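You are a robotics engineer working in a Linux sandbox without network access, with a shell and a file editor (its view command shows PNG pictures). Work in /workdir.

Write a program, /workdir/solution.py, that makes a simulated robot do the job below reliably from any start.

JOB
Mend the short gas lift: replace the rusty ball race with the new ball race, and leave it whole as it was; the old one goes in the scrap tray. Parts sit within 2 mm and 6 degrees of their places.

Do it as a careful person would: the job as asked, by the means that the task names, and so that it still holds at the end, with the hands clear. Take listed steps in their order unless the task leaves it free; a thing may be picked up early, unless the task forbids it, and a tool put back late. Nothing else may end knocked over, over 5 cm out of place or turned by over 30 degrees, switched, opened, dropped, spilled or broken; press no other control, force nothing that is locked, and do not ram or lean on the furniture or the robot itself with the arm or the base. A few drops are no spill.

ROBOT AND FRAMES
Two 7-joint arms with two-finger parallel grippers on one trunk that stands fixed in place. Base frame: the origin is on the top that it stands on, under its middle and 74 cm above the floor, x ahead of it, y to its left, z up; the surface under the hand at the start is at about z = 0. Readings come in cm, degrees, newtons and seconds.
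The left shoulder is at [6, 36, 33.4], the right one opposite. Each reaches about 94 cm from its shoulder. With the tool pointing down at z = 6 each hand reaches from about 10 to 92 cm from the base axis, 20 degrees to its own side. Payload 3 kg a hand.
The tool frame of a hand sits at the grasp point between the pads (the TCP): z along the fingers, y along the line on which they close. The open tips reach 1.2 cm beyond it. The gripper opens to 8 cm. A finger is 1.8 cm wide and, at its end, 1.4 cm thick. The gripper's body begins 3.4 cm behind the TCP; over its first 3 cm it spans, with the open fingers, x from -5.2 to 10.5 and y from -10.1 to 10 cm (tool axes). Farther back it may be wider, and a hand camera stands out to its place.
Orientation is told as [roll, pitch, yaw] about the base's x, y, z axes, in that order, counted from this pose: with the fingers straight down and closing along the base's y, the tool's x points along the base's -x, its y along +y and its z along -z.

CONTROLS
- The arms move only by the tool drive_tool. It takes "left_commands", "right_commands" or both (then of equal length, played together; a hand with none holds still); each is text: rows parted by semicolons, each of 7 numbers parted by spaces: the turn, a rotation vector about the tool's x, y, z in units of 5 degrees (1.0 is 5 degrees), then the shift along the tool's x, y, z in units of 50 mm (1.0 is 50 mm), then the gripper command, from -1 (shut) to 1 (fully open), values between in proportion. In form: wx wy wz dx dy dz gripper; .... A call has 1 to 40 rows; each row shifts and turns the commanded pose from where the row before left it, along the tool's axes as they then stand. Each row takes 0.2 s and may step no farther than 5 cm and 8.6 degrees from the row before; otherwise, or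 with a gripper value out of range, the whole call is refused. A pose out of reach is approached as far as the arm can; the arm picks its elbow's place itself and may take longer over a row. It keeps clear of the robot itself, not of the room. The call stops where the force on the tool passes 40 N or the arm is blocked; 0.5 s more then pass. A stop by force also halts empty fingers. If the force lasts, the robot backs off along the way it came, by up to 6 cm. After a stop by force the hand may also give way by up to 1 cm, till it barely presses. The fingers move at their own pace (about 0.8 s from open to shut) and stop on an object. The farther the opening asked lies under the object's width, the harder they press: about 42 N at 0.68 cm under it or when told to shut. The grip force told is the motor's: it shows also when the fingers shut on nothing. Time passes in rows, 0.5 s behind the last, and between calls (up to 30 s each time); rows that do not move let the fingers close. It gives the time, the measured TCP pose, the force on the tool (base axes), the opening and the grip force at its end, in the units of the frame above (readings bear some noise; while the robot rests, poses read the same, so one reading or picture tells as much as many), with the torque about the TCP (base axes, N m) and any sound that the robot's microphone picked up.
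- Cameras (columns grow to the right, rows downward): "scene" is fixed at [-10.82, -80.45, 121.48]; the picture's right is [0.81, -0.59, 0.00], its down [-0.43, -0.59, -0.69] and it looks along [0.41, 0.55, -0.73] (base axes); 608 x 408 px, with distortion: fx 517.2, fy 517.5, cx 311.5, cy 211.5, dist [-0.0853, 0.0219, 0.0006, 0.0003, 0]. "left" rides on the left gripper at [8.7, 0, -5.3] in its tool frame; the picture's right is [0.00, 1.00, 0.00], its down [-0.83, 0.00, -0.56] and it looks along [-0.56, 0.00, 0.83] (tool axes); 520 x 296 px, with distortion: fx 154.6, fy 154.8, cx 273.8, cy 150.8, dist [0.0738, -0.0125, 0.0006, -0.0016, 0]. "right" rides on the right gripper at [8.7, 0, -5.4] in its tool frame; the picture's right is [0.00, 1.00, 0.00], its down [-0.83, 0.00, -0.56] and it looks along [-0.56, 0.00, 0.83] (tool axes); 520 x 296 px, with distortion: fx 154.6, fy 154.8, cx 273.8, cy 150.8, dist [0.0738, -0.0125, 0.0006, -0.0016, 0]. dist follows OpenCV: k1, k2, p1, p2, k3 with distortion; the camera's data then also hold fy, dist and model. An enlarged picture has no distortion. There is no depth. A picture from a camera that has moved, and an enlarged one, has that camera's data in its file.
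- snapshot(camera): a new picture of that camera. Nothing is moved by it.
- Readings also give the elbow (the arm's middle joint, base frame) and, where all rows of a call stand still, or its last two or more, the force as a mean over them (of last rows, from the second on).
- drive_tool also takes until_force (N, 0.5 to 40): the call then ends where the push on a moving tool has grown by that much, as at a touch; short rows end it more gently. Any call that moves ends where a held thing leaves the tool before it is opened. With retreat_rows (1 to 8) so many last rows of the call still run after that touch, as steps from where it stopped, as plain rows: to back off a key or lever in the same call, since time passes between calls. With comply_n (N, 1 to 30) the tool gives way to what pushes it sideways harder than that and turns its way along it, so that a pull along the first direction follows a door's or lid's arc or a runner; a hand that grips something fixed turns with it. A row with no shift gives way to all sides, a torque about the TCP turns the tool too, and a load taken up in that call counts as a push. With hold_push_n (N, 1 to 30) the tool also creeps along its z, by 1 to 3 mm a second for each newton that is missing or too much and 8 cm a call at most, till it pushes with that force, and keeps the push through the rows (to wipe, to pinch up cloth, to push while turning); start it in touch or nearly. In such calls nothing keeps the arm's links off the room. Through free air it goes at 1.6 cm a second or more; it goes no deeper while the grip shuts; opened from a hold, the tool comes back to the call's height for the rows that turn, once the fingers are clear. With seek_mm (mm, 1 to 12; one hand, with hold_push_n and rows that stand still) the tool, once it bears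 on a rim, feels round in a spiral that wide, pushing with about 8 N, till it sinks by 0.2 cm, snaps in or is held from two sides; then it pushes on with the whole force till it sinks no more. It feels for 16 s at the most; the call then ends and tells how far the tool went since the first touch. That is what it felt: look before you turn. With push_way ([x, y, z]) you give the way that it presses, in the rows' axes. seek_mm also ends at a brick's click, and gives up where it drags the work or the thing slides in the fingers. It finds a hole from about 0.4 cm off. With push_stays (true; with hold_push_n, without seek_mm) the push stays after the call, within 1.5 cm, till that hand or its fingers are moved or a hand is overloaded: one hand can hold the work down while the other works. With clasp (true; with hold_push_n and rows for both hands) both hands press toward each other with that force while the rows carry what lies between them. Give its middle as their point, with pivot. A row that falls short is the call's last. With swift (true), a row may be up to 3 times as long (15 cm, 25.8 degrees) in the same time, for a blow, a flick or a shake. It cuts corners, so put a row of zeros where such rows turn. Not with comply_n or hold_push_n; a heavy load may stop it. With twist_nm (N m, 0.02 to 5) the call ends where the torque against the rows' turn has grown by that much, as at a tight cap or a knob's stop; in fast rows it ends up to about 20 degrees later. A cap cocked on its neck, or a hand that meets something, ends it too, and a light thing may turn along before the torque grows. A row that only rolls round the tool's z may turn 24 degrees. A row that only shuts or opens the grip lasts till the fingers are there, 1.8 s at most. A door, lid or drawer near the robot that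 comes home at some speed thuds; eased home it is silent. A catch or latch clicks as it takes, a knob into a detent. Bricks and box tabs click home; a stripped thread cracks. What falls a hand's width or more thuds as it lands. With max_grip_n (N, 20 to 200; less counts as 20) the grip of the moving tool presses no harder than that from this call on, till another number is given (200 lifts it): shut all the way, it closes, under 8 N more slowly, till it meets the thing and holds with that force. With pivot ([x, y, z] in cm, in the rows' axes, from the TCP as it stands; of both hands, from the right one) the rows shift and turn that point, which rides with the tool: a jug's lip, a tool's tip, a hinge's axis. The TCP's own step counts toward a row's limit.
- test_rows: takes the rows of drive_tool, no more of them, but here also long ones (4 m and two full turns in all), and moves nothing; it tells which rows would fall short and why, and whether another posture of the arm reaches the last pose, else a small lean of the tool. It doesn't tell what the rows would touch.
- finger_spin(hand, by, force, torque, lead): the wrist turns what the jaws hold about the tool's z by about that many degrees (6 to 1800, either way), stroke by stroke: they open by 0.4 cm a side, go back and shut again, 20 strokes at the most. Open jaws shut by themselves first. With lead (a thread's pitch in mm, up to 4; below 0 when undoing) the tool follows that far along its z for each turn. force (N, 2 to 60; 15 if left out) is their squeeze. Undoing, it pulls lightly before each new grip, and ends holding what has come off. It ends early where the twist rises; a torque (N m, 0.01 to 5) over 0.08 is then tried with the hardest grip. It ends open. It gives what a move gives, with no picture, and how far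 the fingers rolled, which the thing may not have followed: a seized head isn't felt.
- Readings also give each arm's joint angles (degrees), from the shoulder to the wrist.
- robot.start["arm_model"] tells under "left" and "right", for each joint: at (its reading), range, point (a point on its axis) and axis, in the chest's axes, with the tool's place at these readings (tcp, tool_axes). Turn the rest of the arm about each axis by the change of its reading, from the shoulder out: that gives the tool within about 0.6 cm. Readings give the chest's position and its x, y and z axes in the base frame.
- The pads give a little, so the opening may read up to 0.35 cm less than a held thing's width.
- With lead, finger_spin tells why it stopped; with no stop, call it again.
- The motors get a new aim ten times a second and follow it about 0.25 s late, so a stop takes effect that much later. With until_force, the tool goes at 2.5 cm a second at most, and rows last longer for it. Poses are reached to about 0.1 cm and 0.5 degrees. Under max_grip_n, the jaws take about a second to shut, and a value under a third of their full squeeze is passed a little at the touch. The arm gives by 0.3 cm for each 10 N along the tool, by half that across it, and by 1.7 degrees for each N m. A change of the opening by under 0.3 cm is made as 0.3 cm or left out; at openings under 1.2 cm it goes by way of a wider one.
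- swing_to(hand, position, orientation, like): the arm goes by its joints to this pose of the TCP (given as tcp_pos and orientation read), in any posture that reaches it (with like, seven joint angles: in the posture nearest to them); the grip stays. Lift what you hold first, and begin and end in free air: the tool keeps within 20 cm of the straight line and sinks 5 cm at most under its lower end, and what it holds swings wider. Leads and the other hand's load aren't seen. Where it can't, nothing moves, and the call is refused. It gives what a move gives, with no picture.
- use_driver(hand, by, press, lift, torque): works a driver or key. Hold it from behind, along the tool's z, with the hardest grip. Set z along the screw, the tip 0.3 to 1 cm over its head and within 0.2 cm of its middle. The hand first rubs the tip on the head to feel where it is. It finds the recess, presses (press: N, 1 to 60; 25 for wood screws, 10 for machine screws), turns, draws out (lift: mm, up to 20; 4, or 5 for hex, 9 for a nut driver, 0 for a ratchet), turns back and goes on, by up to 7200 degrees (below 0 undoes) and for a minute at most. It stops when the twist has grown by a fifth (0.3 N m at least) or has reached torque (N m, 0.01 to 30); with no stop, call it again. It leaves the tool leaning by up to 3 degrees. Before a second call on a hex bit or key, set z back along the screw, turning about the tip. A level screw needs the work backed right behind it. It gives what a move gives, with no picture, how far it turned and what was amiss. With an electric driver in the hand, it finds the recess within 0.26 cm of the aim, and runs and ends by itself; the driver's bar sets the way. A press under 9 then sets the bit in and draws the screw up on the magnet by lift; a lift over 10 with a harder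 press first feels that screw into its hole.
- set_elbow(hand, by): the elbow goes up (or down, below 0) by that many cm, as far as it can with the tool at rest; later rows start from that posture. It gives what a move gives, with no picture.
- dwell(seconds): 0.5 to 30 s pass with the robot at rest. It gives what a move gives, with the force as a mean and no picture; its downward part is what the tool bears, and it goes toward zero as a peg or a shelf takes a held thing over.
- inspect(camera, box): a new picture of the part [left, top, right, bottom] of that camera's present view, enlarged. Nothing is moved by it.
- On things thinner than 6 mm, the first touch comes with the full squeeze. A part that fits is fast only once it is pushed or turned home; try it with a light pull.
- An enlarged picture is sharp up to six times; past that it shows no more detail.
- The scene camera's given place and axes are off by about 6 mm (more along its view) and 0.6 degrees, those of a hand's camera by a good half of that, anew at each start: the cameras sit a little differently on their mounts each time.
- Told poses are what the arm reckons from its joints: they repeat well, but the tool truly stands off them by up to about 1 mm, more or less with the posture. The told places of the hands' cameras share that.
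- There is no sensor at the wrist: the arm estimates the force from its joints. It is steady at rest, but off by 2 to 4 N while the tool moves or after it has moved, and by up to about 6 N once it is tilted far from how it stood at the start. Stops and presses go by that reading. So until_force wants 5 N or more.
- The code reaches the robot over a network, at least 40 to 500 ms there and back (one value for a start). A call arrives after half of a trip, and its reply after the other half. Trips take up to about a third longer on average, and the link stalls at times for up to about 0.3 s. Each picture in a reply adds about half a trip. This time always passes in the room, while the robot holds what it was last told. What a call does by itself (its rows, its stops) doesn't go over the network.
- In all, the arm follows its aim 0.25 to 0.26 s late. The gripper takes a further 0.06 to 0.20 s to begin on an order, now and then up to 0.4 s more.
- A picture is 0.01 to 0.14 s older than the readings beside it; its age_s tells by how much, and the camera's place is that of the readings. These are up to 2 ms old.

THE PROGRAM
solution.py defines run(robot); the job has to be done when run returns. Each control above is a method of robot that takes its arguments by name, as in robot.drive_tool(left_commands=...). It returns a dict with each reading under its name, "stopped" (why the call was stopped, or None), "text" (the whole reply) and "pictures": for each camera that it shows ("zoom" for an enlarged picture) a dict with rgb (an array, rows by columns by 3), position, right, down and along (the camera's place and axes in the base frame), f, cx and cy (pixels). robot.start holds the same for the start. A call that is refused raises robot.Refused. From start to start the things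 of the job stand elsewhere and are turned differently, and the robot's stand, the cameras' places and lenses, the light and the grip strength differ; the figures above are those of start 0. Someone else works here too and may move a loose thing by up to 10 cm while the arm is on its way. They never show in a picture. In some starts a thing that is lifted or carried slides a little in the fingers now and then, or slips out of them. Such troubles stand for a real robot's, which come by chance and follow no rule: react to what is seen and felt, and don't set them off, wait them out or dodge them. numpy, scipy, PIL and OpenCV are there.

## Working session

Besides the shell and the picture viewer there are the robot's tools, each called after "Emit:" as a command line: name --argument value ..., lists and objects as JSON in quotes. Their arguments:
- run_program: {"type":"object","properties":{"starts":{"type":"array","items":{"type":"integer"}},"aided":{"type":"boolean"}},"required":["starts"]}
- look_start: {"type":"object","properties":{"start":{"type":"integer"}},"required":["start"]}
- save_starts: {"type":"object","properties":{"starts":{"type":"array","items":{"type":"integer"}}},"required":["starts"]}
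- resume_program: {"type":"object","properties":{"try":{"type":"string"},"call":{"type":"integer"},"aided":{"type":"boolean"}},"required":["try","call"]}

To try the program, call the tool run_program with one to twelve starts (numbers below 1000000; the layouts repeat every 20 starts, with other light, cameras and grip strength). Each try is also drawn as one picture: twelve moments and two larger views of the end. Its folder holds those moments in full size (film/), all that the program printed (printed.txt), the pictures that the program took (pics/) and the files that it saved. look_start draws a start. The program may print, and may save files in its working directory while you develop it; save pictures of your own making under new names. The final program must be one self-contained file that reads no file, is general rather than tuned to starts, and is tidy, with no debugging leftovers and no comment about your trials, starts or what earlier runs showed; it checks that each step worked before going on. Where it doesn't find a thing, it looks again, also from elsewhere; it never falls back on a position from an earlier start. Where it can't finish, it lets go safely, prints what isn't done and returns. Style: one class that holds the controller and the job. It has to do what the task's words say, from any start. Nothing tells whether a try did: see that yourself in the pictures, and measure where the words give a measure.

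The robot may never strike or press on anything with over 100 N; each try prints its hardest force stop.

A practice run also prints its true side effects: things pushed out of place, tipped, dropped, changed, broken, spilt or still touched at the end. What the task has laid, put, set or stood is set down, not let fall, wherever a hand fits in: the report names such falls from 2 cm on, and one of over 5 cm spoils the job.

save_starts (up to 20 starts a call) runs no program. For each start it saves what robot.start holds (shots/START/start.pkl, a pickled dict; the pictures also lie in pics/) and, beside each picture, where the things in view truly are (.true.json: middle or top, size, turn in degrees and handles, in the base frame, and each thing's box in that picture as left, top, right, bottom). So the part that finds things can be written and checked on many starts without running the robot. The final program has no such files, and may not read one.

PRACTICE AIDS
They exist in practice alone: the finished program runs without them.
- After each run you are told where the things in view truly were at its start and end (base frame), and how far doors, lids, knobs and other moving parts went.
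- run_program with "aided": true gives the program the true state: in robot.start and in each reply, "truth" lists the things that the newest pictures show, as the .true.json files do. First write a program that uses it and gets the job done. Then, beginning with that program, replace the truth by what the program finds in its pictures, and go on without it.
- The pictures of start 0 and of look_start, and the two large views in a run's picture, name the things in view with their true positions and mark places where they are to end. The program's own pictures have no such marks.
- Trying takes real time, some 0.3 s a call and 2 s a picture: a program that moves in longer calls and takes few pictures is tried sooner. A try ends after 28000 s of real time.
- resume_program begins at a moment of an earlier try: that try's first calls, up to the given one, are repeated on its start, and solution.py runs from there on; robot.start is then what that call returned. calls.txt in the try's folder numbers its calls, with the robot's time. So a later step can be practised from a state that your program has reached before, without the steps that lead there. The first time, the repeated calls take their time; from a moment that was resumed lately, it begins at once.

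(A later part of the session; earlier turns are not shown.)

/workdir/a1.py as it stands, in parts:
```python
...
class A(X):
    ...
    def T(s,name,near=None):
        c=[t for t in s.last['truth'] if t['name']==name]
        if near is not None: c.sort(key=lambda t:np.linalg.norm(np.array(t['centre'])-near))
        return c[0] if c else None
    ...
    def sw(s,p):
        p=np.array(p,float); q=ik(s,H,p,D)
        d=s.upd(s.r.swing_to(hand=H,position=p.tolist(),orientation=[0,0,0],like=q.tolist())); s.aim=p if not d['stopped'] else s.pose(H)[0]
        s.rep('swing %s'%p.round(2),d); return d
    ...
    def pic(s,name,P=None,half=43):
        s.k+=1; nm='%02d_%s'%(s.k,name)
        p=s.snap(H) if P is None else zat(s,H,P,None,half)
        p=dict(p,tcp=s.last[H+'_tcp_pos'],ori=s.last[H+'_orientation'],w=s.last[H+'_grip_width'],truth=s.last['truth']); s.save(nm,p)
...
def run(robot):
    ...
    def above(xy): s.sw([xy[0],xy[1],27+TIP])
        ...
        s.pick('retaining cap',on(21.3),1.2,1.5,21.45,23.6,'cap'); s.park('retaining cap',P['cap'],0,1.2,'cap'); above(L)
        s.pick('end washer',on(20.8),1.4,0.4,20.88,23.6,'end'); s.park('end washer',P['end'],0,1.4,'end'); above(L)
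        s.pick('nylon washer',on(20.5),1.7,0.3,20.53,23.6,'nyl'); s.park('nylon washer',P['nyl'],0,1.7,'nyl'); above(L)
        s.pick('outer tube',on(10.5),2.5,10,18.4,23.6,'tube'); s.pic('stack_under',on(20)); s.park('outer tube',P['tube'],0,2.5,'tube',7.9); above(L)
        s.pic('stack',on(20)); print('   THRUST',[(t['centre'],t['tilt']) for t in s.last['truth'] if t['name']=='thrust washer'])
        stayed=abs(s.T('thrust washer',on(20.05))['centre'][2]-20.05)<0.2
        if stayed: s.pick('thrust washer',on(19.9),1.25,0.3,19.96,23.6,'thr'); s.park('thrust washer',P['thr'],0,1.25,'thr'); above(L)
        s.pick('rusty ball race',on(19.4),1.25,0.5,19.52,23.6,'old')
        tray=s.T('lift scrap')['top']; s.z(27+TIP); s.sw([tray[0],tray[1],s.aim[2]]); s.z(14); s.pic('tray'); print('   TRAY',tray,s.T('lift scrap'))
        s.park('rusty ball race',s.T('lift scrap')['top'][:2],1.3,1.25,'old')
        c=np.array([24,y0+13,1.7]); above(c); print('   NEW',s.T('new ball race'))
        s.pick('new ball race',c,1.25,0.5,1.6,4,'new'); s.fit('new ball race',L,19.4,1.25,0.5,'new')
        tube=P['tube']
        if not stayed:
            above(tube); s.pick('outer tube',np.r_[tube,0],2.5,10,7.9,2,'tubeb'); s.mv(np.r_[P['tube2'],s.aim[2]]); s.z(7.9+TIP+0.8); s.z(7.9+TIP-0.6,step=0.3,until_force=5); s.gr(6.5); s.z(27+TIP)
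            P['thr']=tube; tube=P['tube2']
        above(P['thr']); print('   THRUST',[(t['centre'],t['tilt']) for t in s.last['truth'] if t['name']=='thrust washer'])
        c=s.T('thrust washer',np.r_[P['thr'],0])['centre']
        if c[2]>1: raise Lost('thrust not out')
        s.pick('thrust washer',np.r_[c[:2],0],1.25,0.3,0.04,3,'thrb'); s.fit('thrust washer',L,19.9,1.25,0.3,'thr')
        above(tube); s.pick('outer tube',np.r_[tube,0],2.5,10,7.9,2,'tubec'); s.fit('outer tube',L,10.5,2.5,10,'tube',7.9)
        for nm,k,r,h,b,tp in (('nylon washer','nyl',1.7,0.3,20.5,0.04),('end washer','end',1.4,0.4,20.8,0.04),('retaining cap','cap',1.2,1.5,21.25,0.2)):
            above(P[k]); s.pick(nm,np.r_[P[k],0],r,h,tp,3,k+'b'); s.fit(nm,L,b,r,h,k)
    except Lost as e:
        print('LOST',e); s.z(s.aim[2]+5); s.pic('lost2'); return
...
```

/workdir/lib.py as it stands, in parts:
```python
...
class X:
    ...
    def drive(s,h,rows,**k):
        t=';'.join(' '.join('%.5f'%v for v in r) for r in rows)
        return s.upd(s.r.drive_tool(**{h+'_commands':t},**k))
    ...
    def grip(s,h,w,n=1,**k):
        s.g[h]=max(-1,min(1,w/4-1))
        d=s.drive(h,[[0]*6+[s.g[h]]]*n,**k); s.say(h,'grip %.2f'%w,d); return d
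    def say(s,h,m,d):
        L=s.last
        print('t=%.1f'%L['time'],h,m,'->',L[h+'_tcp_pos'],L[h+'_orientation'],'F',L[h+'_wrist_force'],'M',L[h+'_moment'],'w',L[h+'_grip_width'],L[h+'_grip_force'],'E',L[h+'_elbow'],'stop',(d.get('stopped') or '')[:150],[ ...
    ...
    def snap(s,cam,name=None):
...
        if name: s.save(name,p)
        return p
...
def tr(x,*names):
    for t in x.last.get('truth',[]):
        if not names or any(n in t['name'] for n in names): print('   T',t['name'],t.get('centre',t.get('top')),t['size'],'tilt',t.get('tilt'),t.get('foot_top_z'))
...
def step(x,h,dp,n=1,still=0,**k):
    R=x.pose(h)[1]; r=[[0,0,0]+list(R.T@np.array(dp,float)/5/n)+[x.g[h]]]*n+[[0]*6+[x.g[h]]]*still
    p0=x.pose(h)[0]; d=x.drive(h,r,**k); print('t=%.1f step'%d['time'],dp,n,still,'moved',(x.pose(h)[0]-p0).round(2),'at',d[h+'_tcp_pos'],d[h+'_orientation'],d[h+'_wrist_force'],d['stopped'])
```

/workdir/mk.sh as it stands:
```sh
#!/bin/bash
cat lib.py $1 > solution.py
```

```bash
cd /workdir; grep -v '^$' runs/010_start0/printed.txt | tail -14 | cut -c1-200; grep -h 'HELD\|STALL\|heard\|MOVED' runs/010_start1/printed.txt | cut -c1-120 | awk '{printf "%s | ", $0} END {print ""}' | sed 's/  */ /g' | cut -c1-3500; python3 - <<'EOF'
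s=open('a1.py').read()
s=s.replace("""above(P['thr']); print('   THRUST'""","""above(P['thr']); s.pic('thr_far'); print('   THRUST'""")
s=s.replace("""tray=s.T('lift scrap')['top']""","""s.pic('seek'); tray=s.T('lift scrap')['top']""")
s=s.replace("""s.pic('lost2'); return""","""s.pic('lost2'); s.sw([38,y0+15,42]); s.pic('lost3'); print('\\n'*2600); return""")
open('a1.py','w').write(s)
EOF
./mk.sh a1.py
```

```text
   HELD up retaining cap [ 0.07  0.01 -0.67] 0 w 2.29 thr [20.0]
t=310.5 swing [ 32.  -22.   28.2] [32.12, -21.95, 28.21] [0.1, -0.1, -0.1] F [1.2, 0.0, 0.2] w 2.29 41.7 
   HELD swung retaining cap [-0.02 -0.05 -0.61] 0 w 2.29 thr [20.0]
t=312.6 move [ 32.  -22.   24.8] [31.99, -22.0, 24.8] [0.1, -0.2, -0.1] F [0.3, -0.3, 1.6] w 2.29 42.0 
   HELD hover retaining cap [ 0.01 -0.1  -0.6 ] 0 w 2.29 thr [20.0]
t=315.6 move [ 32.  -22.   22.2] [32.01, -21.98, 22.76] [0.1, -0.2, -0.1] F [1.3, 0.3, 1.0] w 2.29 41.9 stopped in row 9 (left hand): TOUCH
t=318.1 move [ 32.   -22.    21.86] [32.03, -21.99, 22.73] [-0.1, -0.3, -0.1] F [-1.6, 7.1, 17.5] w 2.29 41.9 
   HELD pressed retaining cap [-0.03 -0.11 -0.63] 0 w 2.29 thr [20.0]
t=320.3 move [ 32.   -22.    21.86] [32.03, -21.99, 22.74] [0.1, -0.2, -0.1] F [0.2, -0.3, 0.0] w 3.63 0.1 
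t=321.5 move [ 32.  -22.   25.5] [32.02, -21.96, 25.52] [0.1, -0.2, -0.1] F [1.1, -0.5, -0.7] w 3.63 0.0 
   FITTED {'name': 'retaining cap', 'centre': [32.0, -22.0, 22.2], 'size': [2.4, 2.4, 1.5], 'yaw': -90.0, 'tilt': 0, 'foot_top_z': [21.4, 22.9]}
t=322.7 move [ 32.  -22.   28.2] [32.01, -21.96, 28.23] [0.1, -0.2, -0.1] F [1.4, 0.4, 0.4] w 3.63 0.1 
t=324.2 swing [ 38. -12.  38.] [37.98, -12.01, 38.01] [0.0, -0.1, 0.0] F [0.5, -0.4, -0.7] w 3.63 0.0 
DONE
 HELD gripped retaining cap [ 0. -0.03 -0.68] 0 w 2.31 thr [] | t=19.6 move [ 32. -22. 23.95] [31.98, -22.01, 23.93] [0.0, 0.0, 0.0] F [-1.8, -2.0, -0.3] w 2.31 39.2 heard: pop | HELD lifted retaining cap [-0.01 -0.01 -0.61] 1 w 2.31 thr [] | HELD up retaining cap [ 0.05 -0.05 -0.64] 0 w 2.31 thr [] | HELD swung retaining cap [-0.02 0.05 -0.62] 0 w 2.31 thr [] | HELD down retaining cap [ 0. 0. -0.66] 0 w 2.31 thr [] | HELD gripped end washer [-0.02 0.01 -1.03] 0 w 2.65 thr [] | HELD lifted end washer [-0.01 0.01 -1.11] 0 w 2.65 thr [] | HELD up end washer [ 0.03 0.05 -1.03] 0 w 2.65 thr [] | HELD swung end washer [-0.02 -0.01 -1.17] 0 w 2.62 thr [] | HELD down end washer [ 0.01 0.04 -1.09] 0 w 2.62 thr [] | HELD gripped nylon washer [ 0.12 0. -1.17] 0 w 3.26 thr [] | HELD lifted nylon washer [ 0.11 -0.02 -1.1 ] 0 w 3.26 thr [] | HELD up nylon washer [ 0.04 -0.04 -1.17] 0 w 3.26 thr [] | HELD swung nylon washer [ 0.03 0. -1.19] 0 w 3.26 thr [] | HELD down nylon washer [ 0. 0.03 -1.23] 1 w 3.06 thr [] | HELD gripped outer tube [ 0.04 0. -4.04] 0 w 4.79 thr [] | HELD lifted outer tube [ 0. -0.02 -4.07] 0 w 4.79 thr [] | HELD up outer tube [ 0.02 -0.05 -4.1 ] 0 w 4.79 thr [19.2, 20.0] | HELD swung outer tube [ 0.02 0.06 -4.08] 0 w 4.79 thr [19.2, 20.0] | HELD down outer tube [ 0.02 -0.02 -4.06] 0 w 4.79 thr [19.2, 20.0]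 | HELD gripped thrust washer [ 0.01 0.04 -1.06] 0 w 2.35 thr [19.3, 20.1] | HELD lifted thrust washer [ 0.02 0.03 -1.08] 0 w 2.35 thr [19.3, 23.8] | HELD up thrust washer [ 0.03 -0.02 -1.11] 0 w 2.35 thr [27.1] | HELD swung thrust washer [ 0.01 -0.06 -1.1 ] 0 w 2.35 thr [27.1] | HELD down thrust washer [ 0.01 -0.04 -1.08] 0 w 2.35 thr [1.7] | HELD gripped rusty ball race [ 0. 0.03 -1.17] 0 w 2.35 thr [19.2] | HELD lifted rusty ball race [ 0.03 0.01 -1.18] 0 w 2.35 thr [19.3] | HELD up rusty ball race [-0.06 0.06 -1.12] 0 w 2.35 thr [0.2] | HELD swung rusty ball race [-0.07 0.06 -1.07] 0 w 2.35 thr [0.2] | HELD down rusty ball race [-0.01 -0.03 -1.08] 0 w 2.35 thr [0.2] | HELD gripped new ball race [-0.04 -0.05 -0.85] 0 w 2.38 thr [0.2] | HELD lifted new ball race [-0.01 -0.05 -0.9 ] 0 w 2.38 thr [0.2] | HELD up new ball race [-0.07 -0.03 -0.82] 0 w 2.38 thr [0.2] | HELD swung new ball race [-0.05 -0.02 -0.85] 0 w 2.38 thr [0.2] | HELD hover new ball race [ 0.02 0.01 -0.88] 0 w 2.38 thr [0.2] | HELD gripped thrust washer [-0.01 -0.02 -1.05] 0 w 2.35 thr [0.2] | HELD lifted thrust washer [ 0. -0.01 -1.12] 0 w 2.35 thr [3.1] | HELD up thrust washer [ 0.01 0.01 -1.11] 0 w 2.35 thr [27.1] | HELD swung thrust washer [ 0.06 -0.04 -1.1 ] 0 w 2.35 thr [27.1] | HELD hover thrust washer [ 0.04 -0.06 -1.1 ] 0 w 2.35 thr [23.7] | HELD gripped outer tube [ 0.12 -0.05 -4.09] 0 w 4.79 thr [20.0] | HELD lifted outer tube [ 0.1 -0.02 -4.12] 0 w 4.79 thr [20.0] | HELD up outer tube [ 0.05 0.02 -4.11] 0 w 4.79 thr [20.0] | t=235.3 swing [ 32. -22. 36.1] [44.27, -8.08, 37.33] [0.3, 0.3, 0.0] F [-2.7, -2.0, 0.8] w 0.0 0.1 stopped (left hand | HELD swung outer tube [ -0.67 -8.72 -33.93] 90 w 0.0 thr [20.0] | 
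```

```bash
cd /workdir; ls; cat lib.py; cat a1.py; cat mk.sh; ls runs
```

```text
a1.py
e1.py
e2.py
e3.py
e4.py
e5.py
e6.py
e7.py
lib.py
mk.sh
mont.py
pics
runs
shots
solution.py
start0
v
import numpy as np, cv2, json, pickle
from scipy.spatial.transform import Rotation as Rot
R0=np.diag([-1.0,1.0,-1.0])
def rpy2R(o): return Rot.from_euler('xyz',o,degrees=True).as_matrix()@R0
def R2rpy(R): return Rot.from_matrix(R@R0.T).as_euler('xyz',degrees=True)
class X:
    def __init__(s,robot):
        s.r=robot; s.last=dict(robot.start); s.g={'left':1.0,'right':1.0}; s.n=0
    def upd(s,d):
        s.last.update(d); return d
    def pose(s,h): return np.array(s.last[h+'_tcp_pos'],float), rpy2R(s.last[h+'_orientation'])
    def rows(s,h,p,R=None,g=None,step=4.0,ang=8.0,still=0):
        p0,Ra=s.pose(h)
        if R is None: R=Ra
        if g is not None: s.g[h]=g
        p=np.array(p,float); rv=Rot.from_matrix(Ra.T@R).as_rotvec()
        n=max(1,int(np.ceil(max(np.linalg.norm(p-p0)/step,np.degrees(np.linalg.norm(rv))/ang))))
        out=[];Rc=Ra
        for i in range(n):
            d=Rc.T@((p-p0)/n)
            out.append(list(np.degrees(rv/n)/5)+list(d/5)+[s.g[h]])
            Rc=Rc@Rot.from_rotvec(rv/n).as_matrix()
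        out+=[[0]*6+[s.g[h]]]*still
        return out
    def drive(s,h,rows,**k):
        t=';'.join(' '.join('%.5f'%v for v in r) for r in rows)
        return s.upd(s.r.drive_tool(**{h+'_commands':t},**k))
    def go(s,h,p,R=None,g=None,step=4.0,ang=8.0,still=0,**k):
        rows=s.rows(h,p,R,g,step,ang,still)
        for i in range(0,len(rows),40):
            d=s.drive(h,rows[i:i+40],**k)
            if d['stopped']: break
        s.say(h,'go %s'%np.round(p,2),d)
        return d
    def grip(s,h,w,n=1,**k):
        s.g[h]=max(-1,min(1,w/4-1))
        d=s.drive(h,[[0]*6+[s.g[h]]]*n,**k); s.say(h,'grip %.2f'%w,d); return d
    def say(s,h,m,d):
        L=s.last
        print('t=%.1f'%L['time'],h,m,'->',L[h+'_tcp_pos'],L[h+'_orientation'],'F',L[h+'_wrist_force'],'M',L[h+'_moment'],'w',L[h+'_grip_width'],L[h+'_grip_force'],'E',L[h+'_elbow'],'stop',(d.get('stopped') or '')[:150],[l for l in d['text'].split('\n') if l.startswith('heard')],flush=True)
    def save(s,name,p):
        cv2.imwrite(name+'.png',p['rgb'][:,:,::-1])
        json.dump({k:(v.tolist() if hasattr(v,'tolist') else v) for k,v in p.items() if k!='rgb'},open(name+'.json','w'))
    def snap(s,cam,name=None):
        d=s.upd(s.r.snapshot(camera=cam)); p=d['pictures'][cam]
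        if name: s.save(name,p)
        return p
    def zoom(s,cam,box,name=None):
        d=s.upd(s.r.inspect(camera=cam,box=[int(round(b)) for b in box])); p=d['pictures']['zoom']
        if name: s.save(name,p)
        return p
def proj(p,X):
    X=np.atleast_2d(np.array(X,float))-np.array(p['position'])
    x=X@np.array(p['right']);y=X@np.array(p['down']);z=X@np.array(p['along'])
    x,y=x/z,y/z
    if p.get('dist') is not None:
        k1,k2,p1,p2,k3=p['dist']; r2=x*x+y*y; k=1+k1*r2+k2*r2**2+k3*r2**3
        x,y=x*k+2*p1*x*y+p2*(r2+2*x*x),y*k+p1*(r2+2*y*y)+2*p2*x*y
    return np.stack([p['f']*x+p['cx'],p.get('fy',p['f'])*y+p['cy']],1)
def ray(p,uv):
    uv=np.atleast_2d(np.array(uv,float))
    K=np.array([[p['f'],0,p['cx']],[0,p.get('fy',p['f']),p['cy']],[0,0,1]])
    n=cv2.undistortPoints(uv[:,None,:],K,np.array(p['dist']) if p.get('dist') is not None else None)[:,0]
    return n[:,:1]*np.array(p['right'])+n[:,1:]*np.array(p['down'])+np.array(p['along'])
def onz(p,uv,z):
    d=ray(p,uv); o=np.array(p['position']); return o+d*((z-o[2])/d[:,2:3])
def load(name):
    p=json.load(open(name+'.json')); p['rgb']=cv2.imread(name+'.png')[:,:,::-1].copy(); return p
def zat(x,cam,P,name,half=43,p=None):
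    if p is None:
        if cam=='scene': p=x.r.start['pictures']['scene']
        else:
            t,R=x.pose(cam)
            p=dict(position=t+R@np.array([8.7,0,-5.35]),right=R@np.array([0,1.,0]),down=R@np.array([-.827,0,-.562]),along=R@np.array([-.562,0,.827]),f=154.6,cx=273.8,cy=150.8,dist=[0.0738,-0.0125,0.0006,-0.0016,0])
    W,H=(608,408) if cam=='scene' else (520,296)
    u,v=proj(p,P)[0]; hv=half*H/W
    u=np.clip(u,half,W-half); v=np.clip(v,hv,H-hv)
    return x.zoom(cam,[u-half,v-hv,u+half,v+hv],name)
def tr(x,*names):
    for t in x.last.get('truth',[]):
        if not names or any(n in t['name'] for n in names): print('   T',t['name'],t.get('centre',t.get('top')),t['size'],'tilt',t.get('tilt'),t.get('foot_top_z'))
def fine(x,h,p,R=None,**k):
    d=x.go(h,p,R,**k)
    if not d['stopped'] and np.linalg.norm(x.pose(h)[0]-p)>0.04: d=x.go(h,p,R,still=1)
    return d
def fk(m,q):
    R=np.eye(3);t=np.zeros(3);pts=[]
    for a,p,d in zip(m['axis'],m['point'],np.radians(np.array(q)-m['at'])):
        a=np.array(a)/np.linalg.norm(a);p=np.array(p);pts.append(R@p+t)
        S=Rot.from_rotvec(a*d).as_matrix(); t=t+R@(p-S@p); R=R@S
    return R@np.array(m['tcp'])+t,R@np.array(m['tool_axes']).T,pts
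def ik(x,h,p,R):
    from scipy.optimize import least_squares
    m=x.r.start['arm_model'][h]; c=np.array(x.r.start['chest position'])
    az=np.degrees(np.arctan2(p[1]-m['point'][0][1],p[0]-m['point'][0][0]))*m['axis'][0][2]
    def res(q):
        t,Q,_=fk(m,q); return np.r_[t+c-p,20*Rot.from_matrix(Q.T@R).as_rotvec(),q[2]]
    return least_squares(res,[az,15,0,110,0,60,az]).x
def swing(x,h,p,R):
    q=ik(x,h,np.array(p,float),R)
    d=x.upd(x.r.swing_to(hand=h,position=[float(v) for v in p],orientation=[float(v) for v in R2rpy(R)],like=[float(v) for v in q]))
    x.say(h,'swing %s'%np.round(p,2),d); print('     like',q.round(0),'got',d[h+'_joint angles']); return d
def step(x,h,dp,n=1,still=0,**k):
    R=x.pose(h)[1]; r=[[0,0,0]+list(R.T@np.array(dp,float)/5/n)+[x.g[h]]]*n+[[0]*6+[x.g[h]]]*still
    p0=x.pose(h)[0]; d=x.drive(h,r,**k); print('t=%.1f step'%d['time'],dp,n,still,'moved',(x.pose(h)[0]-p0).round(2),'at',d[h+'_tcp_pos'],d[h+'_orientation'],d[h+'_wrist_force'],d['stopped'])
D=rpy2R([0,0,0]); H='left'; TIP=1.2
class Lost(Exception): pass
class A(X):
    def __init__(s,r):
        super().__init__(r); s.aim=s.pose(H)[0]; s.k=0; s.log=[]
    def T(s,name,near=None):
        c=[t for t in s.last['truth'] if t['name']==name]
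        if near is not None: c.sort(key=lambda t:np.linalg.norm(np.array(t['centre'])-near))
        return c[0] if c else None
    def rep(s,m,d):
        L=s.last; hd=[l for l in d['text'].split('\n') if l.startswith('heard')]
        print('t=%.1f'%L['time'],m,L[H+'_tcp_pos'],L[H+'_orientation'],'F',L[H+'_wrist_force'],'w',L[H+'_grip_width'],L[H+'_grip_force'],(d.get('stopped') or '').replace('the force on the tool changed by as much as was asked; the commanded pose now lies on the row\'s line, as far along as the tool got','TOUCH')[:170],*hd)
    def sw(s,p):
        p=np.array(p,float); q=ik(s,H,p,D)
        d=s.upd(s.r.swing_to(hand=H,position=p.tolist(),orientation=[0,0,0],like=q.tolist())); s.aim=p if not d['stopped'] else s.pose(H)[0]
        s.rep('swing %s'%p.round(2),d); return d
    def mv(s,p,step=3.0,still=0,w=None,**k):
        if w is not None: s.g[H]=w/4-1
        p=np.array(p,float); v=p-s.aim; n=max(1,int(np.ceil(np.linalg.norm(v)/step)))
        d=s.drive(H,[[0,0,0]+list(D.T@v/5/n)+[s.g[H]]]*n+[[0]*6+[s.g[H]]]*still,**k)
        if not d['stopped']: s.aim=p
        elif "row's line" in d['stopped']: u=v/np.linalg.norm(v); s.aim=s.aim+u*((s.pose(H)[0]-s.aim)@u)
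        else: s.aim=s.pose(H)[0]
        s.rep('move %s'%p.round(2),d); return d
    def z(s,z,**k): return s.mv([s.aim[0],s.aim[1],z],**k)
    def gr(s,w): return s.mv(s.aim,w=w)
    def pic(s,name,P=None,half=43):
        s.k+=1; nm='%02d_%s'%(s.k,name)
        p=s.snap(H) if P is None else zat(s,H,P,None,half)
        p=dict(p,tcp=s.last[H+'_tcp_pos'],ori=s.last[H+'_orientation'],w=s.last[H+'_grip_width'],truth=s.last['truth']); s.save(nm,p)
    def held(s,name,tag):
        t=s.T(name,s.pose(H)[0]); c=np.array(t['centre'])-s.pose(H)[0] if t else None
        print('   HELD',tag,name,None if c is None else c.round(2),t and t['tilt'],'w',s.last[H+'_grip_width'],'thr',[t['centre'][2] for t in s.last['truth'] if t['name']=='thrust washer'])
        if s.last[H+'_grip_width']<1.5:
            s.r.dwell(seconds=2); s.pic('lost'); tr(s); raise Lost(name)
        return c
    def pick(s,name,c,r,h,tips,clear,tag):
        top=c[2]+h
        s.mv([c[0],c[1],max(top+2.0,clear-1.5)+TIP],w=2*r+1.2,still=1); s.pic(tag+'_pre',[c[0],c[1],top],55)
        t=s.T(name,np.array(c)); print('   SEEN',t and (t['centre'],t['tilt']))
        if t and np.linalg.norm(np.array(t['centre'][:2])-c[:2])>0.15: c=np.r_[t['centre'][:2],c[2]]; print('   MOVED'); s.mv([c[0],c[1],s.aim[2]])
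        s.z(tips+TIP+0.6,step=1.5); s.z(tips+TIP,step=0.3,still=1); s.pic(tag+'_low',[c[0],c[1],top],55)
        s.gr(0); s.held(name,'gripped')
        if 'cap' in name: s.z(s.aim[2]+1.3,step=0.3)
        s.z(clear+TIP+(tips-c[2]),step=1.0); s.held(name,'lifted'); s.pic(tag+'_held',s.pose(H)[0]+[0,0,-0.8],55)
    def park(s,name,xy,z,r,tag,tall=0):
        s.z(27+TIP+tall); s.held(name,'up'); s.sw([xy[0],xy[1],s.aim[2]]); s.held(name,'swung')
        s.z(z+TIP+tall+1.5,step=4); s.held(name,'down')
        s.z(z+TIP+tall-0.6,step=0.3,until_force=5); s.gr(2*r+1.2); s.z(s.aim[2]+4); s.pic(tag+'_parked',[xy[0],xy[1],z+tall],55)
        print('   PARKED',s.T(name,s.pose(H)[0])); s.z(27+TIP,step=4)
    def fit(s,name,L,bottom,r,h,tag,tall=0):
        s.z(27+TIP+tall); s.held(name,'up'); s.sw([L[0],L[1],s.aim[2]]); s.held(name,'swung')
        s.z(23.6+TIP+tall,step=2,still=1); c=s.held(name,'hover'); s.pic(tag+'_hover',s.pose(H)[0]+[0,0,-1.8],60)
        off=c[2]-h/2
        if tall: s.z(22.3+0.9-h-off+0.3,step=1.5)
        for i in range(5):
            d=s.z(bottom-off-0.4,step=0.3,until_force=6+2*i)
            if s.pose(H)[0][2]+off<bottom+0.25: break
            print('   STALL')
        if 'cap' in name:
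            s.z(s.aim[2]-0.9,step=0.1,until_force=30); s.held(name,'pressed')
        s.gr(2*r+1.2); s.z(24.3+TIP); s.pic(tag+'_fitted',[L[0],L[1],bottom+h],55); print('   FITTED',s.T(name,np.array([L[0],L[1],bottom+h/2]))); s.z(27+TIP)
def run(robot):
    s=A(robot)
    L=np.array(s.T('outer tube')['centre']); y0=L[1]
    swing(s,'right',[28,-68,45],D)
    s.sw([40,y0+20,40]); s.pic('over')
    t=s.pose(H)[0]
    s.pic('fo1',t+[0,4.6,0]); s.pic('fo2',t+[0,-4.6,0]); s.gr(0); s.pic('fs',t); s.gr(4)
    s.sw([30,y0+14,32]); s.pic('over2')
    P={'cap':[46,y0+38],'end':[51,y0+38],'nyl':[56,y0+38],'thr':[41,y0+38],'tube':[50,y0+53],'tube2':[59,y0+53]}
    def on(z): return np.array([L[0],L[1],z])
    def above(xy): s.sw([xy[0],xy[1],27+TIP])
    try:
        above(L)
        s.pick('retaining cap',on(21.3),1.2,1.5,21.45,23.6,'cap'); s.park('retaining cap',P['cap'],0,1.2,'cap'); above(L)
        s.pick('end washer',on(20.8),1.4,0.4,20.88,23.6,'end'); s.park('end washer',P['end'],0,1.4,'end'); above(L)
        s.pick('nylon washer',on(20.5),1.7,0.3,20.53,23.6,'nyl'); s.park('nylon washer',P['nyl'],0,1.7,'nyl'); above(L)
        s.pick('outer tube',on(10.5),2.5,10,18.4,23.6,'tube'); s.pic('stack_under',on(20)); s.park('outer tube',P['tube'],0,2.5,'tube',7.9); above(L)
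        s.pic('stack',on(20)); print('   THRUST',[(t['centre'],t['tilt']) for t in s.last['truth'] if t['name']=='thrust washer'])
        stayed=abs(s.T('thrust washer',on(20.05))['centre'][2]-20.05)<0.2
        if stayed: s.pick('thrust washer',on(19.9),1.25,0.3,19.96,23.6,'thr'); s.park('thrust washer',P['thr'],0,1.25,'thr'); above(L)
        s.pick('rusty ball race',on(19.4),1.25,0.5,19.52,23.6,'old')
        s.pic('seek'); tray=s.T('lift scrap')['top']; s.z(27+TIP); s.sw([tray[0],tray[1],s.aim[2]]); s.z(14); s.pic('tray'); print('   TRAY',tray,s.T('lift scrap'))
        s.park('rusty ball race',s.T('lift scrap')['top'][:2],1.3,1.25,'old')
        c=np.array([24,y0+13,1.7]); above(c); print('   NEW',s.T('new ball race'))
        s.pick('new ball race',c,1.25,0.5,1.6,4,'new'); s.fit('new ball race',L,19.4,1.25,0.5,'new')
        tube=P['tube']
        if not stayed:
            above(tube); s.pick('outer tube',np.r_[tube,0],2.5,10,7.9,2,'tubeb'); s.mv(np.r_[P['tube2'],s.aim[2]]); s.z(7.9+TIP+0.8); s.z(7.9+TIP-0.6,step=0.3,until_force=5); s.gr(6.5); s.z(27+TIP)
            P['thr']=tube; tube=P['tube2']
        above(P['thr']); s.pic('thr_far'); print('   THRUST',[(t['centre'],t['tilt']) for t in s.last['truth'] if t['name']=='thrust washer'])
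        c=s.T('thrust washer',np.r_[P['thr'],0])['centre']
        if c[2]>1: raise Lost('thrust not out')
        s.pick('thrust washer',np.r_[c[:2],0],1.25,0.3,0.04,3,'thrb'); s.fit('thrust washer',L,19.9,1.25,0.3,'thr')
        above(tube); s.pick('outer tube',np.r_[tube,0],2.5,10,7.9,2,'tubec'); s.fit('outer tube',L,10.5,2.5,10,'tube',7.9)
        for nm,k,r,h,b,tp in (('nylon washer','nyl',1.7,0.3,20.5,0.04),('end washer','end',1.4,0.4,20.8,0.04),('retaining cap','cap',1.2,1.5,21.25,0.2)):
            above(P[k]); s.pick(nm,np.r_[P[k],0],r,h,tp,3,k+'b'); s.fit(nm,L,b,r,h,k)
    except Lost as e:
        print('LOST',e); s.z(s.aim[2]+5); s.pic('lost2'); s.sw([38,y0+15,42]); s.pic('lost3'); print('\n'*2600); return
    s.sw([38,y0+10,38]); s.pic('end'); print('DONE'+'\n'*2600)
#!/bin/bash
cat lib.py $1 > solution.py
002_start7
003_start7
004_start0
005_start0
006_start0
007_start0
008_start0
009_start0
009_start1
010_start0
010_start1
010_start14
```

```bash
cd /workdir; tail -25 runs/010_start0/calls.txt | cut -c1-260; grep -v '^$' runs/010_start0/printed.txt | tail -22 | cut -c1-260
```

```text
210 291.7 s drive_tool
211 291.9 s inspect
212 293.0 s drive_tool
213 295.1 s swing_to
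214 297.7 s drive_tool
215 297.9 s inspect
216 299.2 s drive_tool
217 300.7 s drive_tool
218 300.9 s inspect
219 302.2 s drive_tool
220 303.9 s drive_tool
221 305.1 s drive_tool
222 305.3 s inspect
223 307.7 s drive_tool
224 310.5 s swing_to
225 312.6 s drive_tool
226 312.8 s inspect
227 315.6 s drive_tool
228 318.1 s drive_tool
229 320.3 s drive_tool
230 321.5 s drive_tool
231 321.7 s inspect
232 322.7 s drive_tool
233 324.2 s swing_to
234 324.5 s snapshot
t=299.2 move [46. 16.  2.] [46.02, 15.98, 2.03] [0.1, -0.1, -0.1] F [1.0, -1.2, 0.8] w 3.55 0.0 
t=300.7 move [46.  16.   1.4] [46.0, 16.0, 1.35] [0.1, -0.1, -0.1] F [0.9, 0.2, 1.1] w 3.55 0.0 
t=302.2 move [46.  16.   1.4] [46.0, 16.0, 1.36] [0.1, -0.1, -0.1] F [1.0, 0.1, 1.1] w 2.29 41.7 
   HELD gripped retaining cap [ 0.1  -0.1  -0.56] 0 w 2.29 thr [20.0]
t=303.9 move [46.  16.   2.7] [45.99, 16.01, 2.67] [0.1, -0.1, -0.1] F [0.8, -0.3, 1.0] w 2.29 41.8 
t=305.1 move [46.  16.   4.4] [46.0, 16.01, 4.45] [0.1, -0.1, -0.1] F [0.6, 0.0, 0.2] w 2.29 41.7 
   HELD lifted retaining cap [ 0.1  -0.11 -0.65] 0 w 2.29 thr [20.0]
t=307.7 move [46.  16.  28.2] [45.93, 15.99, 28.27] [0.1, -0.1, -0.1] F [1.0, 0.0, -0.2] w 2.29 41.4 
   HELD up retaining cap [ 0.07  0.01 -0.67] 0 w 2.29 thr [20.0]
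t=310.5 swing [ 32.  -22.   28.2] [32.12, -21.95, 28.21] [0.1, -0.1, -0.1] F [1.2, 0.0, 0.2] w 2.29 41.7 
   HELD swung retaining cap [-0.02 -0.05 -0.61] 0 w 2.29 thr [20.0]
t=312.6 move [ 32.  -22.   24.8] [31.99, -22.0, 24.8] [0.1, -0.2, -0.1] F [0.3, -0.3, 1.6] w 2.29 42.0 
   HELD hover retaining cap [ 0.01 -0.1  -0.6 ] 0 w 2.29 thr [20.0]
t=315.6 move [ 32.  -22.   22.2] [32.01, -21.98, 22.76] [0.1, -0.2, -0.1] F [1.3, 0.3, 1.0] w 2.29 41.9 stopped in row 9 (left hand): TOUCH
t=318.1 move [ 32.   -22.    21.86] [32.03, -21.99, 22.73] [-0.1, -0.3, -0.1] F [-1.6, 7.1, 17.5] w 2.29 41.9 
   HELD pressed retaining cap [-0.03 -0.11 -0.63] 0 w 2.29 thr [20.0]
t=320.3 move [ 32.   -22.    21.86] [32.03, -21.99, 22.74] [0.1, -0.2, -0.1] F [0.2, -0.3, 0.0] w 3.63 0.1 
t=321.5 move [ 32.  -22.   25.5] [32.02, -21.96, 25.52] [0.1, -0.2, -0.1] F [1.1, -0.5, -0.7] w 3.63 0.0 
   FITTED {'name': 'retaining cap', 'centre': [32.0, -22.0, 22.2], 'size': [2.4, 2.4, 1.5], 'yaw': -90.0, 'tilt': 0, 'foot_top_z': [21.4, 22.9]}
t=322.7 move [ 32.  -22.   28.2] [32.01, -21.96, 28.23] [0.1, -0.2, -0.1] F [1.4, 0.4, 0.4] w 3.63 0.1 
t=324.2 swing [ 38. -12.  38.] [37.98, -12.01, 38.01] [0.0, -0.1, 0.0] F [0.5, -0.4, -0.7] w 3.63 0.0 
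DONE
```

```bash
cd /workdir; cat > e8.py <<'EOF'
H='left'
def run(robot):
    x=X(robot); x.g[H]=-1
    def show(tag):
        x.snap(H); tr(x,'cap','end wash','nylon','outer')
    print(x.last[H+'_tcp_pos']); show('a')
    for f in (12,18,24,30):
        d=x.drive(H,[[0]*6+[-1]]*6,hold_push_n=f); x.say(H,'push %d'%f,d); print(d['text']); show('b')
    d=x.grip(H,3.6); print(d['text']); show('c')
    step(x,H,[0,0,3],3); show('d')
EOF
./mk.sh e8.py
```

```text
(no output)
```

Emit:
resume_program --try "010_start0" --call 227 --aided true

```text
start 0: the program ran to its end; ended at 329 s after 13 calls; force stops 0; side effects: none; picture: runs/011_start0/film.png
truly, at the start (base frame, cm): new ball race middle [24.0, -9.0, 2.0], turned -90.0 degrees; outer tube middle [32.0, -22.0, 15.5], turned -90.0 degrees; nylon washer middle [32.0, -22.0, 20.6], turned -90.0 degrees; end washer middle [32.0, -22.0, 21.0], turned -90.0 degrees; retaining cap middle [32.0, -22.0, 22.0], turned -90.0 degrees; lift scrap top [35.0, 0.0, 1.3], turned -90.0 degrees; gas lift leaflet middle [60.6, -16.2, 13.3], turned -87.0 degrees
truly, at the end (base frame, cm): outer tube middle [32.0, -22.1, 15.5], turned -90.0 degrees; nylon washer middle [32.0, -22.1, 20.6], turned -90.0 degrees; end washer middle [32.1, -22.1, 21.0], turned -90.0 degrees; retaining cap middle [32.0, -22.1, 22.0], turned -90.0 degrees; rusty ball race middle [35.0, -0.1, 1.6], turned -90.0 degrees; lift scrap top [35.0, 0.0, 1.3], turned -90.0 degrees; clamped gas spring middle [32.0, -22.1, 11.6], turned -90.0 degrees; gas lift kit board middle [32.0, -22.0, 1.3], turned -90.0 degrees; scrap tray middle [35.0, 0.0, 2.2], turned -90.0 degrees; gas lift leaflet middle [60.6, -16.2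, 13.3], turned -87.0 degrees
ft_elbow: [13.99, 18.69, 59.9]
right_tcp_pos: [27.96, -67.99, 45.03]
right_orientation: [0.0, 0.0, 0.0]
right_wrist_force: [0.1, 1.5, 2.3]
right_mean force: [0.24, 1.55, 2.31]
right_moment: [-0.24, -0.03, -0.15]
right_grip_width: 7.99
right_grip_force: 0.0
right_joint angles: [-54.4, -31.1, -0.9, 131.8, -0.5, 79.3, -55.1]
right_elbow: [0.5, -28.49, 64.7]
left joints allow a turn about the tool's z of: [310.0, -60.0]
chest position: [-0.03, 0.01, 33.39]
chest axes: [[1.0, 0.0, 0.0004], [0.0, 1.0, -0.0003], [-0.0004, 0.0003, 1.0]]
   T outer tube [32.0, -22.1, 15.5] [5.0, 5.0, 10.0] tilt 0 [10.5, 20.5]
   T nylon washer [32.0, -22.1, 20.6] [3.4, 3.4, 0.3] tilt 0 [20.5, 20.8]
   T end washer [32.1, -22.1, 21.0] [2.8, 2.8, 0.4] tilt 0 [20.8, 21.2]
   T retaining cap [32.0, -22.1, 22.0] [2.4, 2.4, 1.5] tilt 0 [21.3, 22.8]
t=326.8 left grip 3.60 -> [32.05, -22.02, 22.61] [-0.2, -0.5, 0.0] F [1.3, 0.3, -0.1] M [-0.05, 0.19, 0.16] w 3.63 0.1 E [13.99, 18.69, 59.9] stop  []
time: 326.8
left_tcp_pos: [32.05, -22.02, 22.61]
left_orientation: [-0.2, -0.5, 0.0]
left_wrist_force: [1.3, 0.3, -0.1]
left_mean force: [1.17, 0.53, -0.02]
left_moment: [-0.05, 0.19, 0.16]
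left_grip_width: 3.63
left_grip_force: 0.1
left_joint angles: [64.4, 21.1, 1.6, 106.1, -1.2, 52.4, 66.7]
left_elbow: [13.99, 18.69, 59.9]
right_tcp_pos: [27.97, -68.0, 45.0]
right_orientation: [0.0, 0.0, 0.0]
right_wrist_force: [0.9, 0.6, 2.8]
right_mean force: [0.87, 0.66, 2.85]
right_moment: [-0.11, 0.04, -0.17]
right_grip_width: 7.99
right_grip_force: 0.1
right_joint angles: [-54.4, -31.1, -0.9, 131.8, -0.5, 79.3, -55.1]
right_elbow: [0.5, -28.49, 64.7]
left joints allow a turn about the tool's z of: [310.0, -60.0]
chest position: [-0.02, 0.0, 33.39]
chest axes: [[1.0, 0.0, 0.0], [0.0, 1.0, 0.0], [0.0, 0.0, 1.0]]
   T outer tube [32.0, -22.1, 15.5] [5.0, 5.0, 10.0] tilt 0 [10.5, 20.5]
   T nylon washer [32.0, -22.1, 20.6] [3.4, 3.4, 0.3] tilt 0 [20.5, 20.8]
   T end washer [32.1, -22.1, 21.0] [2.8, 2.8, 0.4] tilt 0 [20.8, 21.2]
   T retaining cap [32.0, -22.1, 22.0] [2.4, 2.4, 1.5] tilt 0 [21.3, 22.8]
t=328.5 step [0, 0, 3] 3 0 moved [-0.01  0.05  1.41] at [32.04, -21.97, 24.02] [0.1, -0.1, 0.0] [0.5, -0.2, 0.5] None
   T outer tube [32.0, -22.1, 15.5] [5.0, 5.0, 10.0] tilt 0 [10.5, 20.5]
   T nylon washer [32.0, -22.1, 20.6] [3.4, 3.4, 0.3] tilt 0 [20.5, 20.8]
   T end washer [32.1, -22.1, 21.0] [2.8, 2.8, 0.4] tilt 0 [20.8, 21.2]
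   T retaining cap [32.0, -22.1, 22.0] [2.4, 2.4, 1.5] tilt 0 [21.3, 22.8]
```

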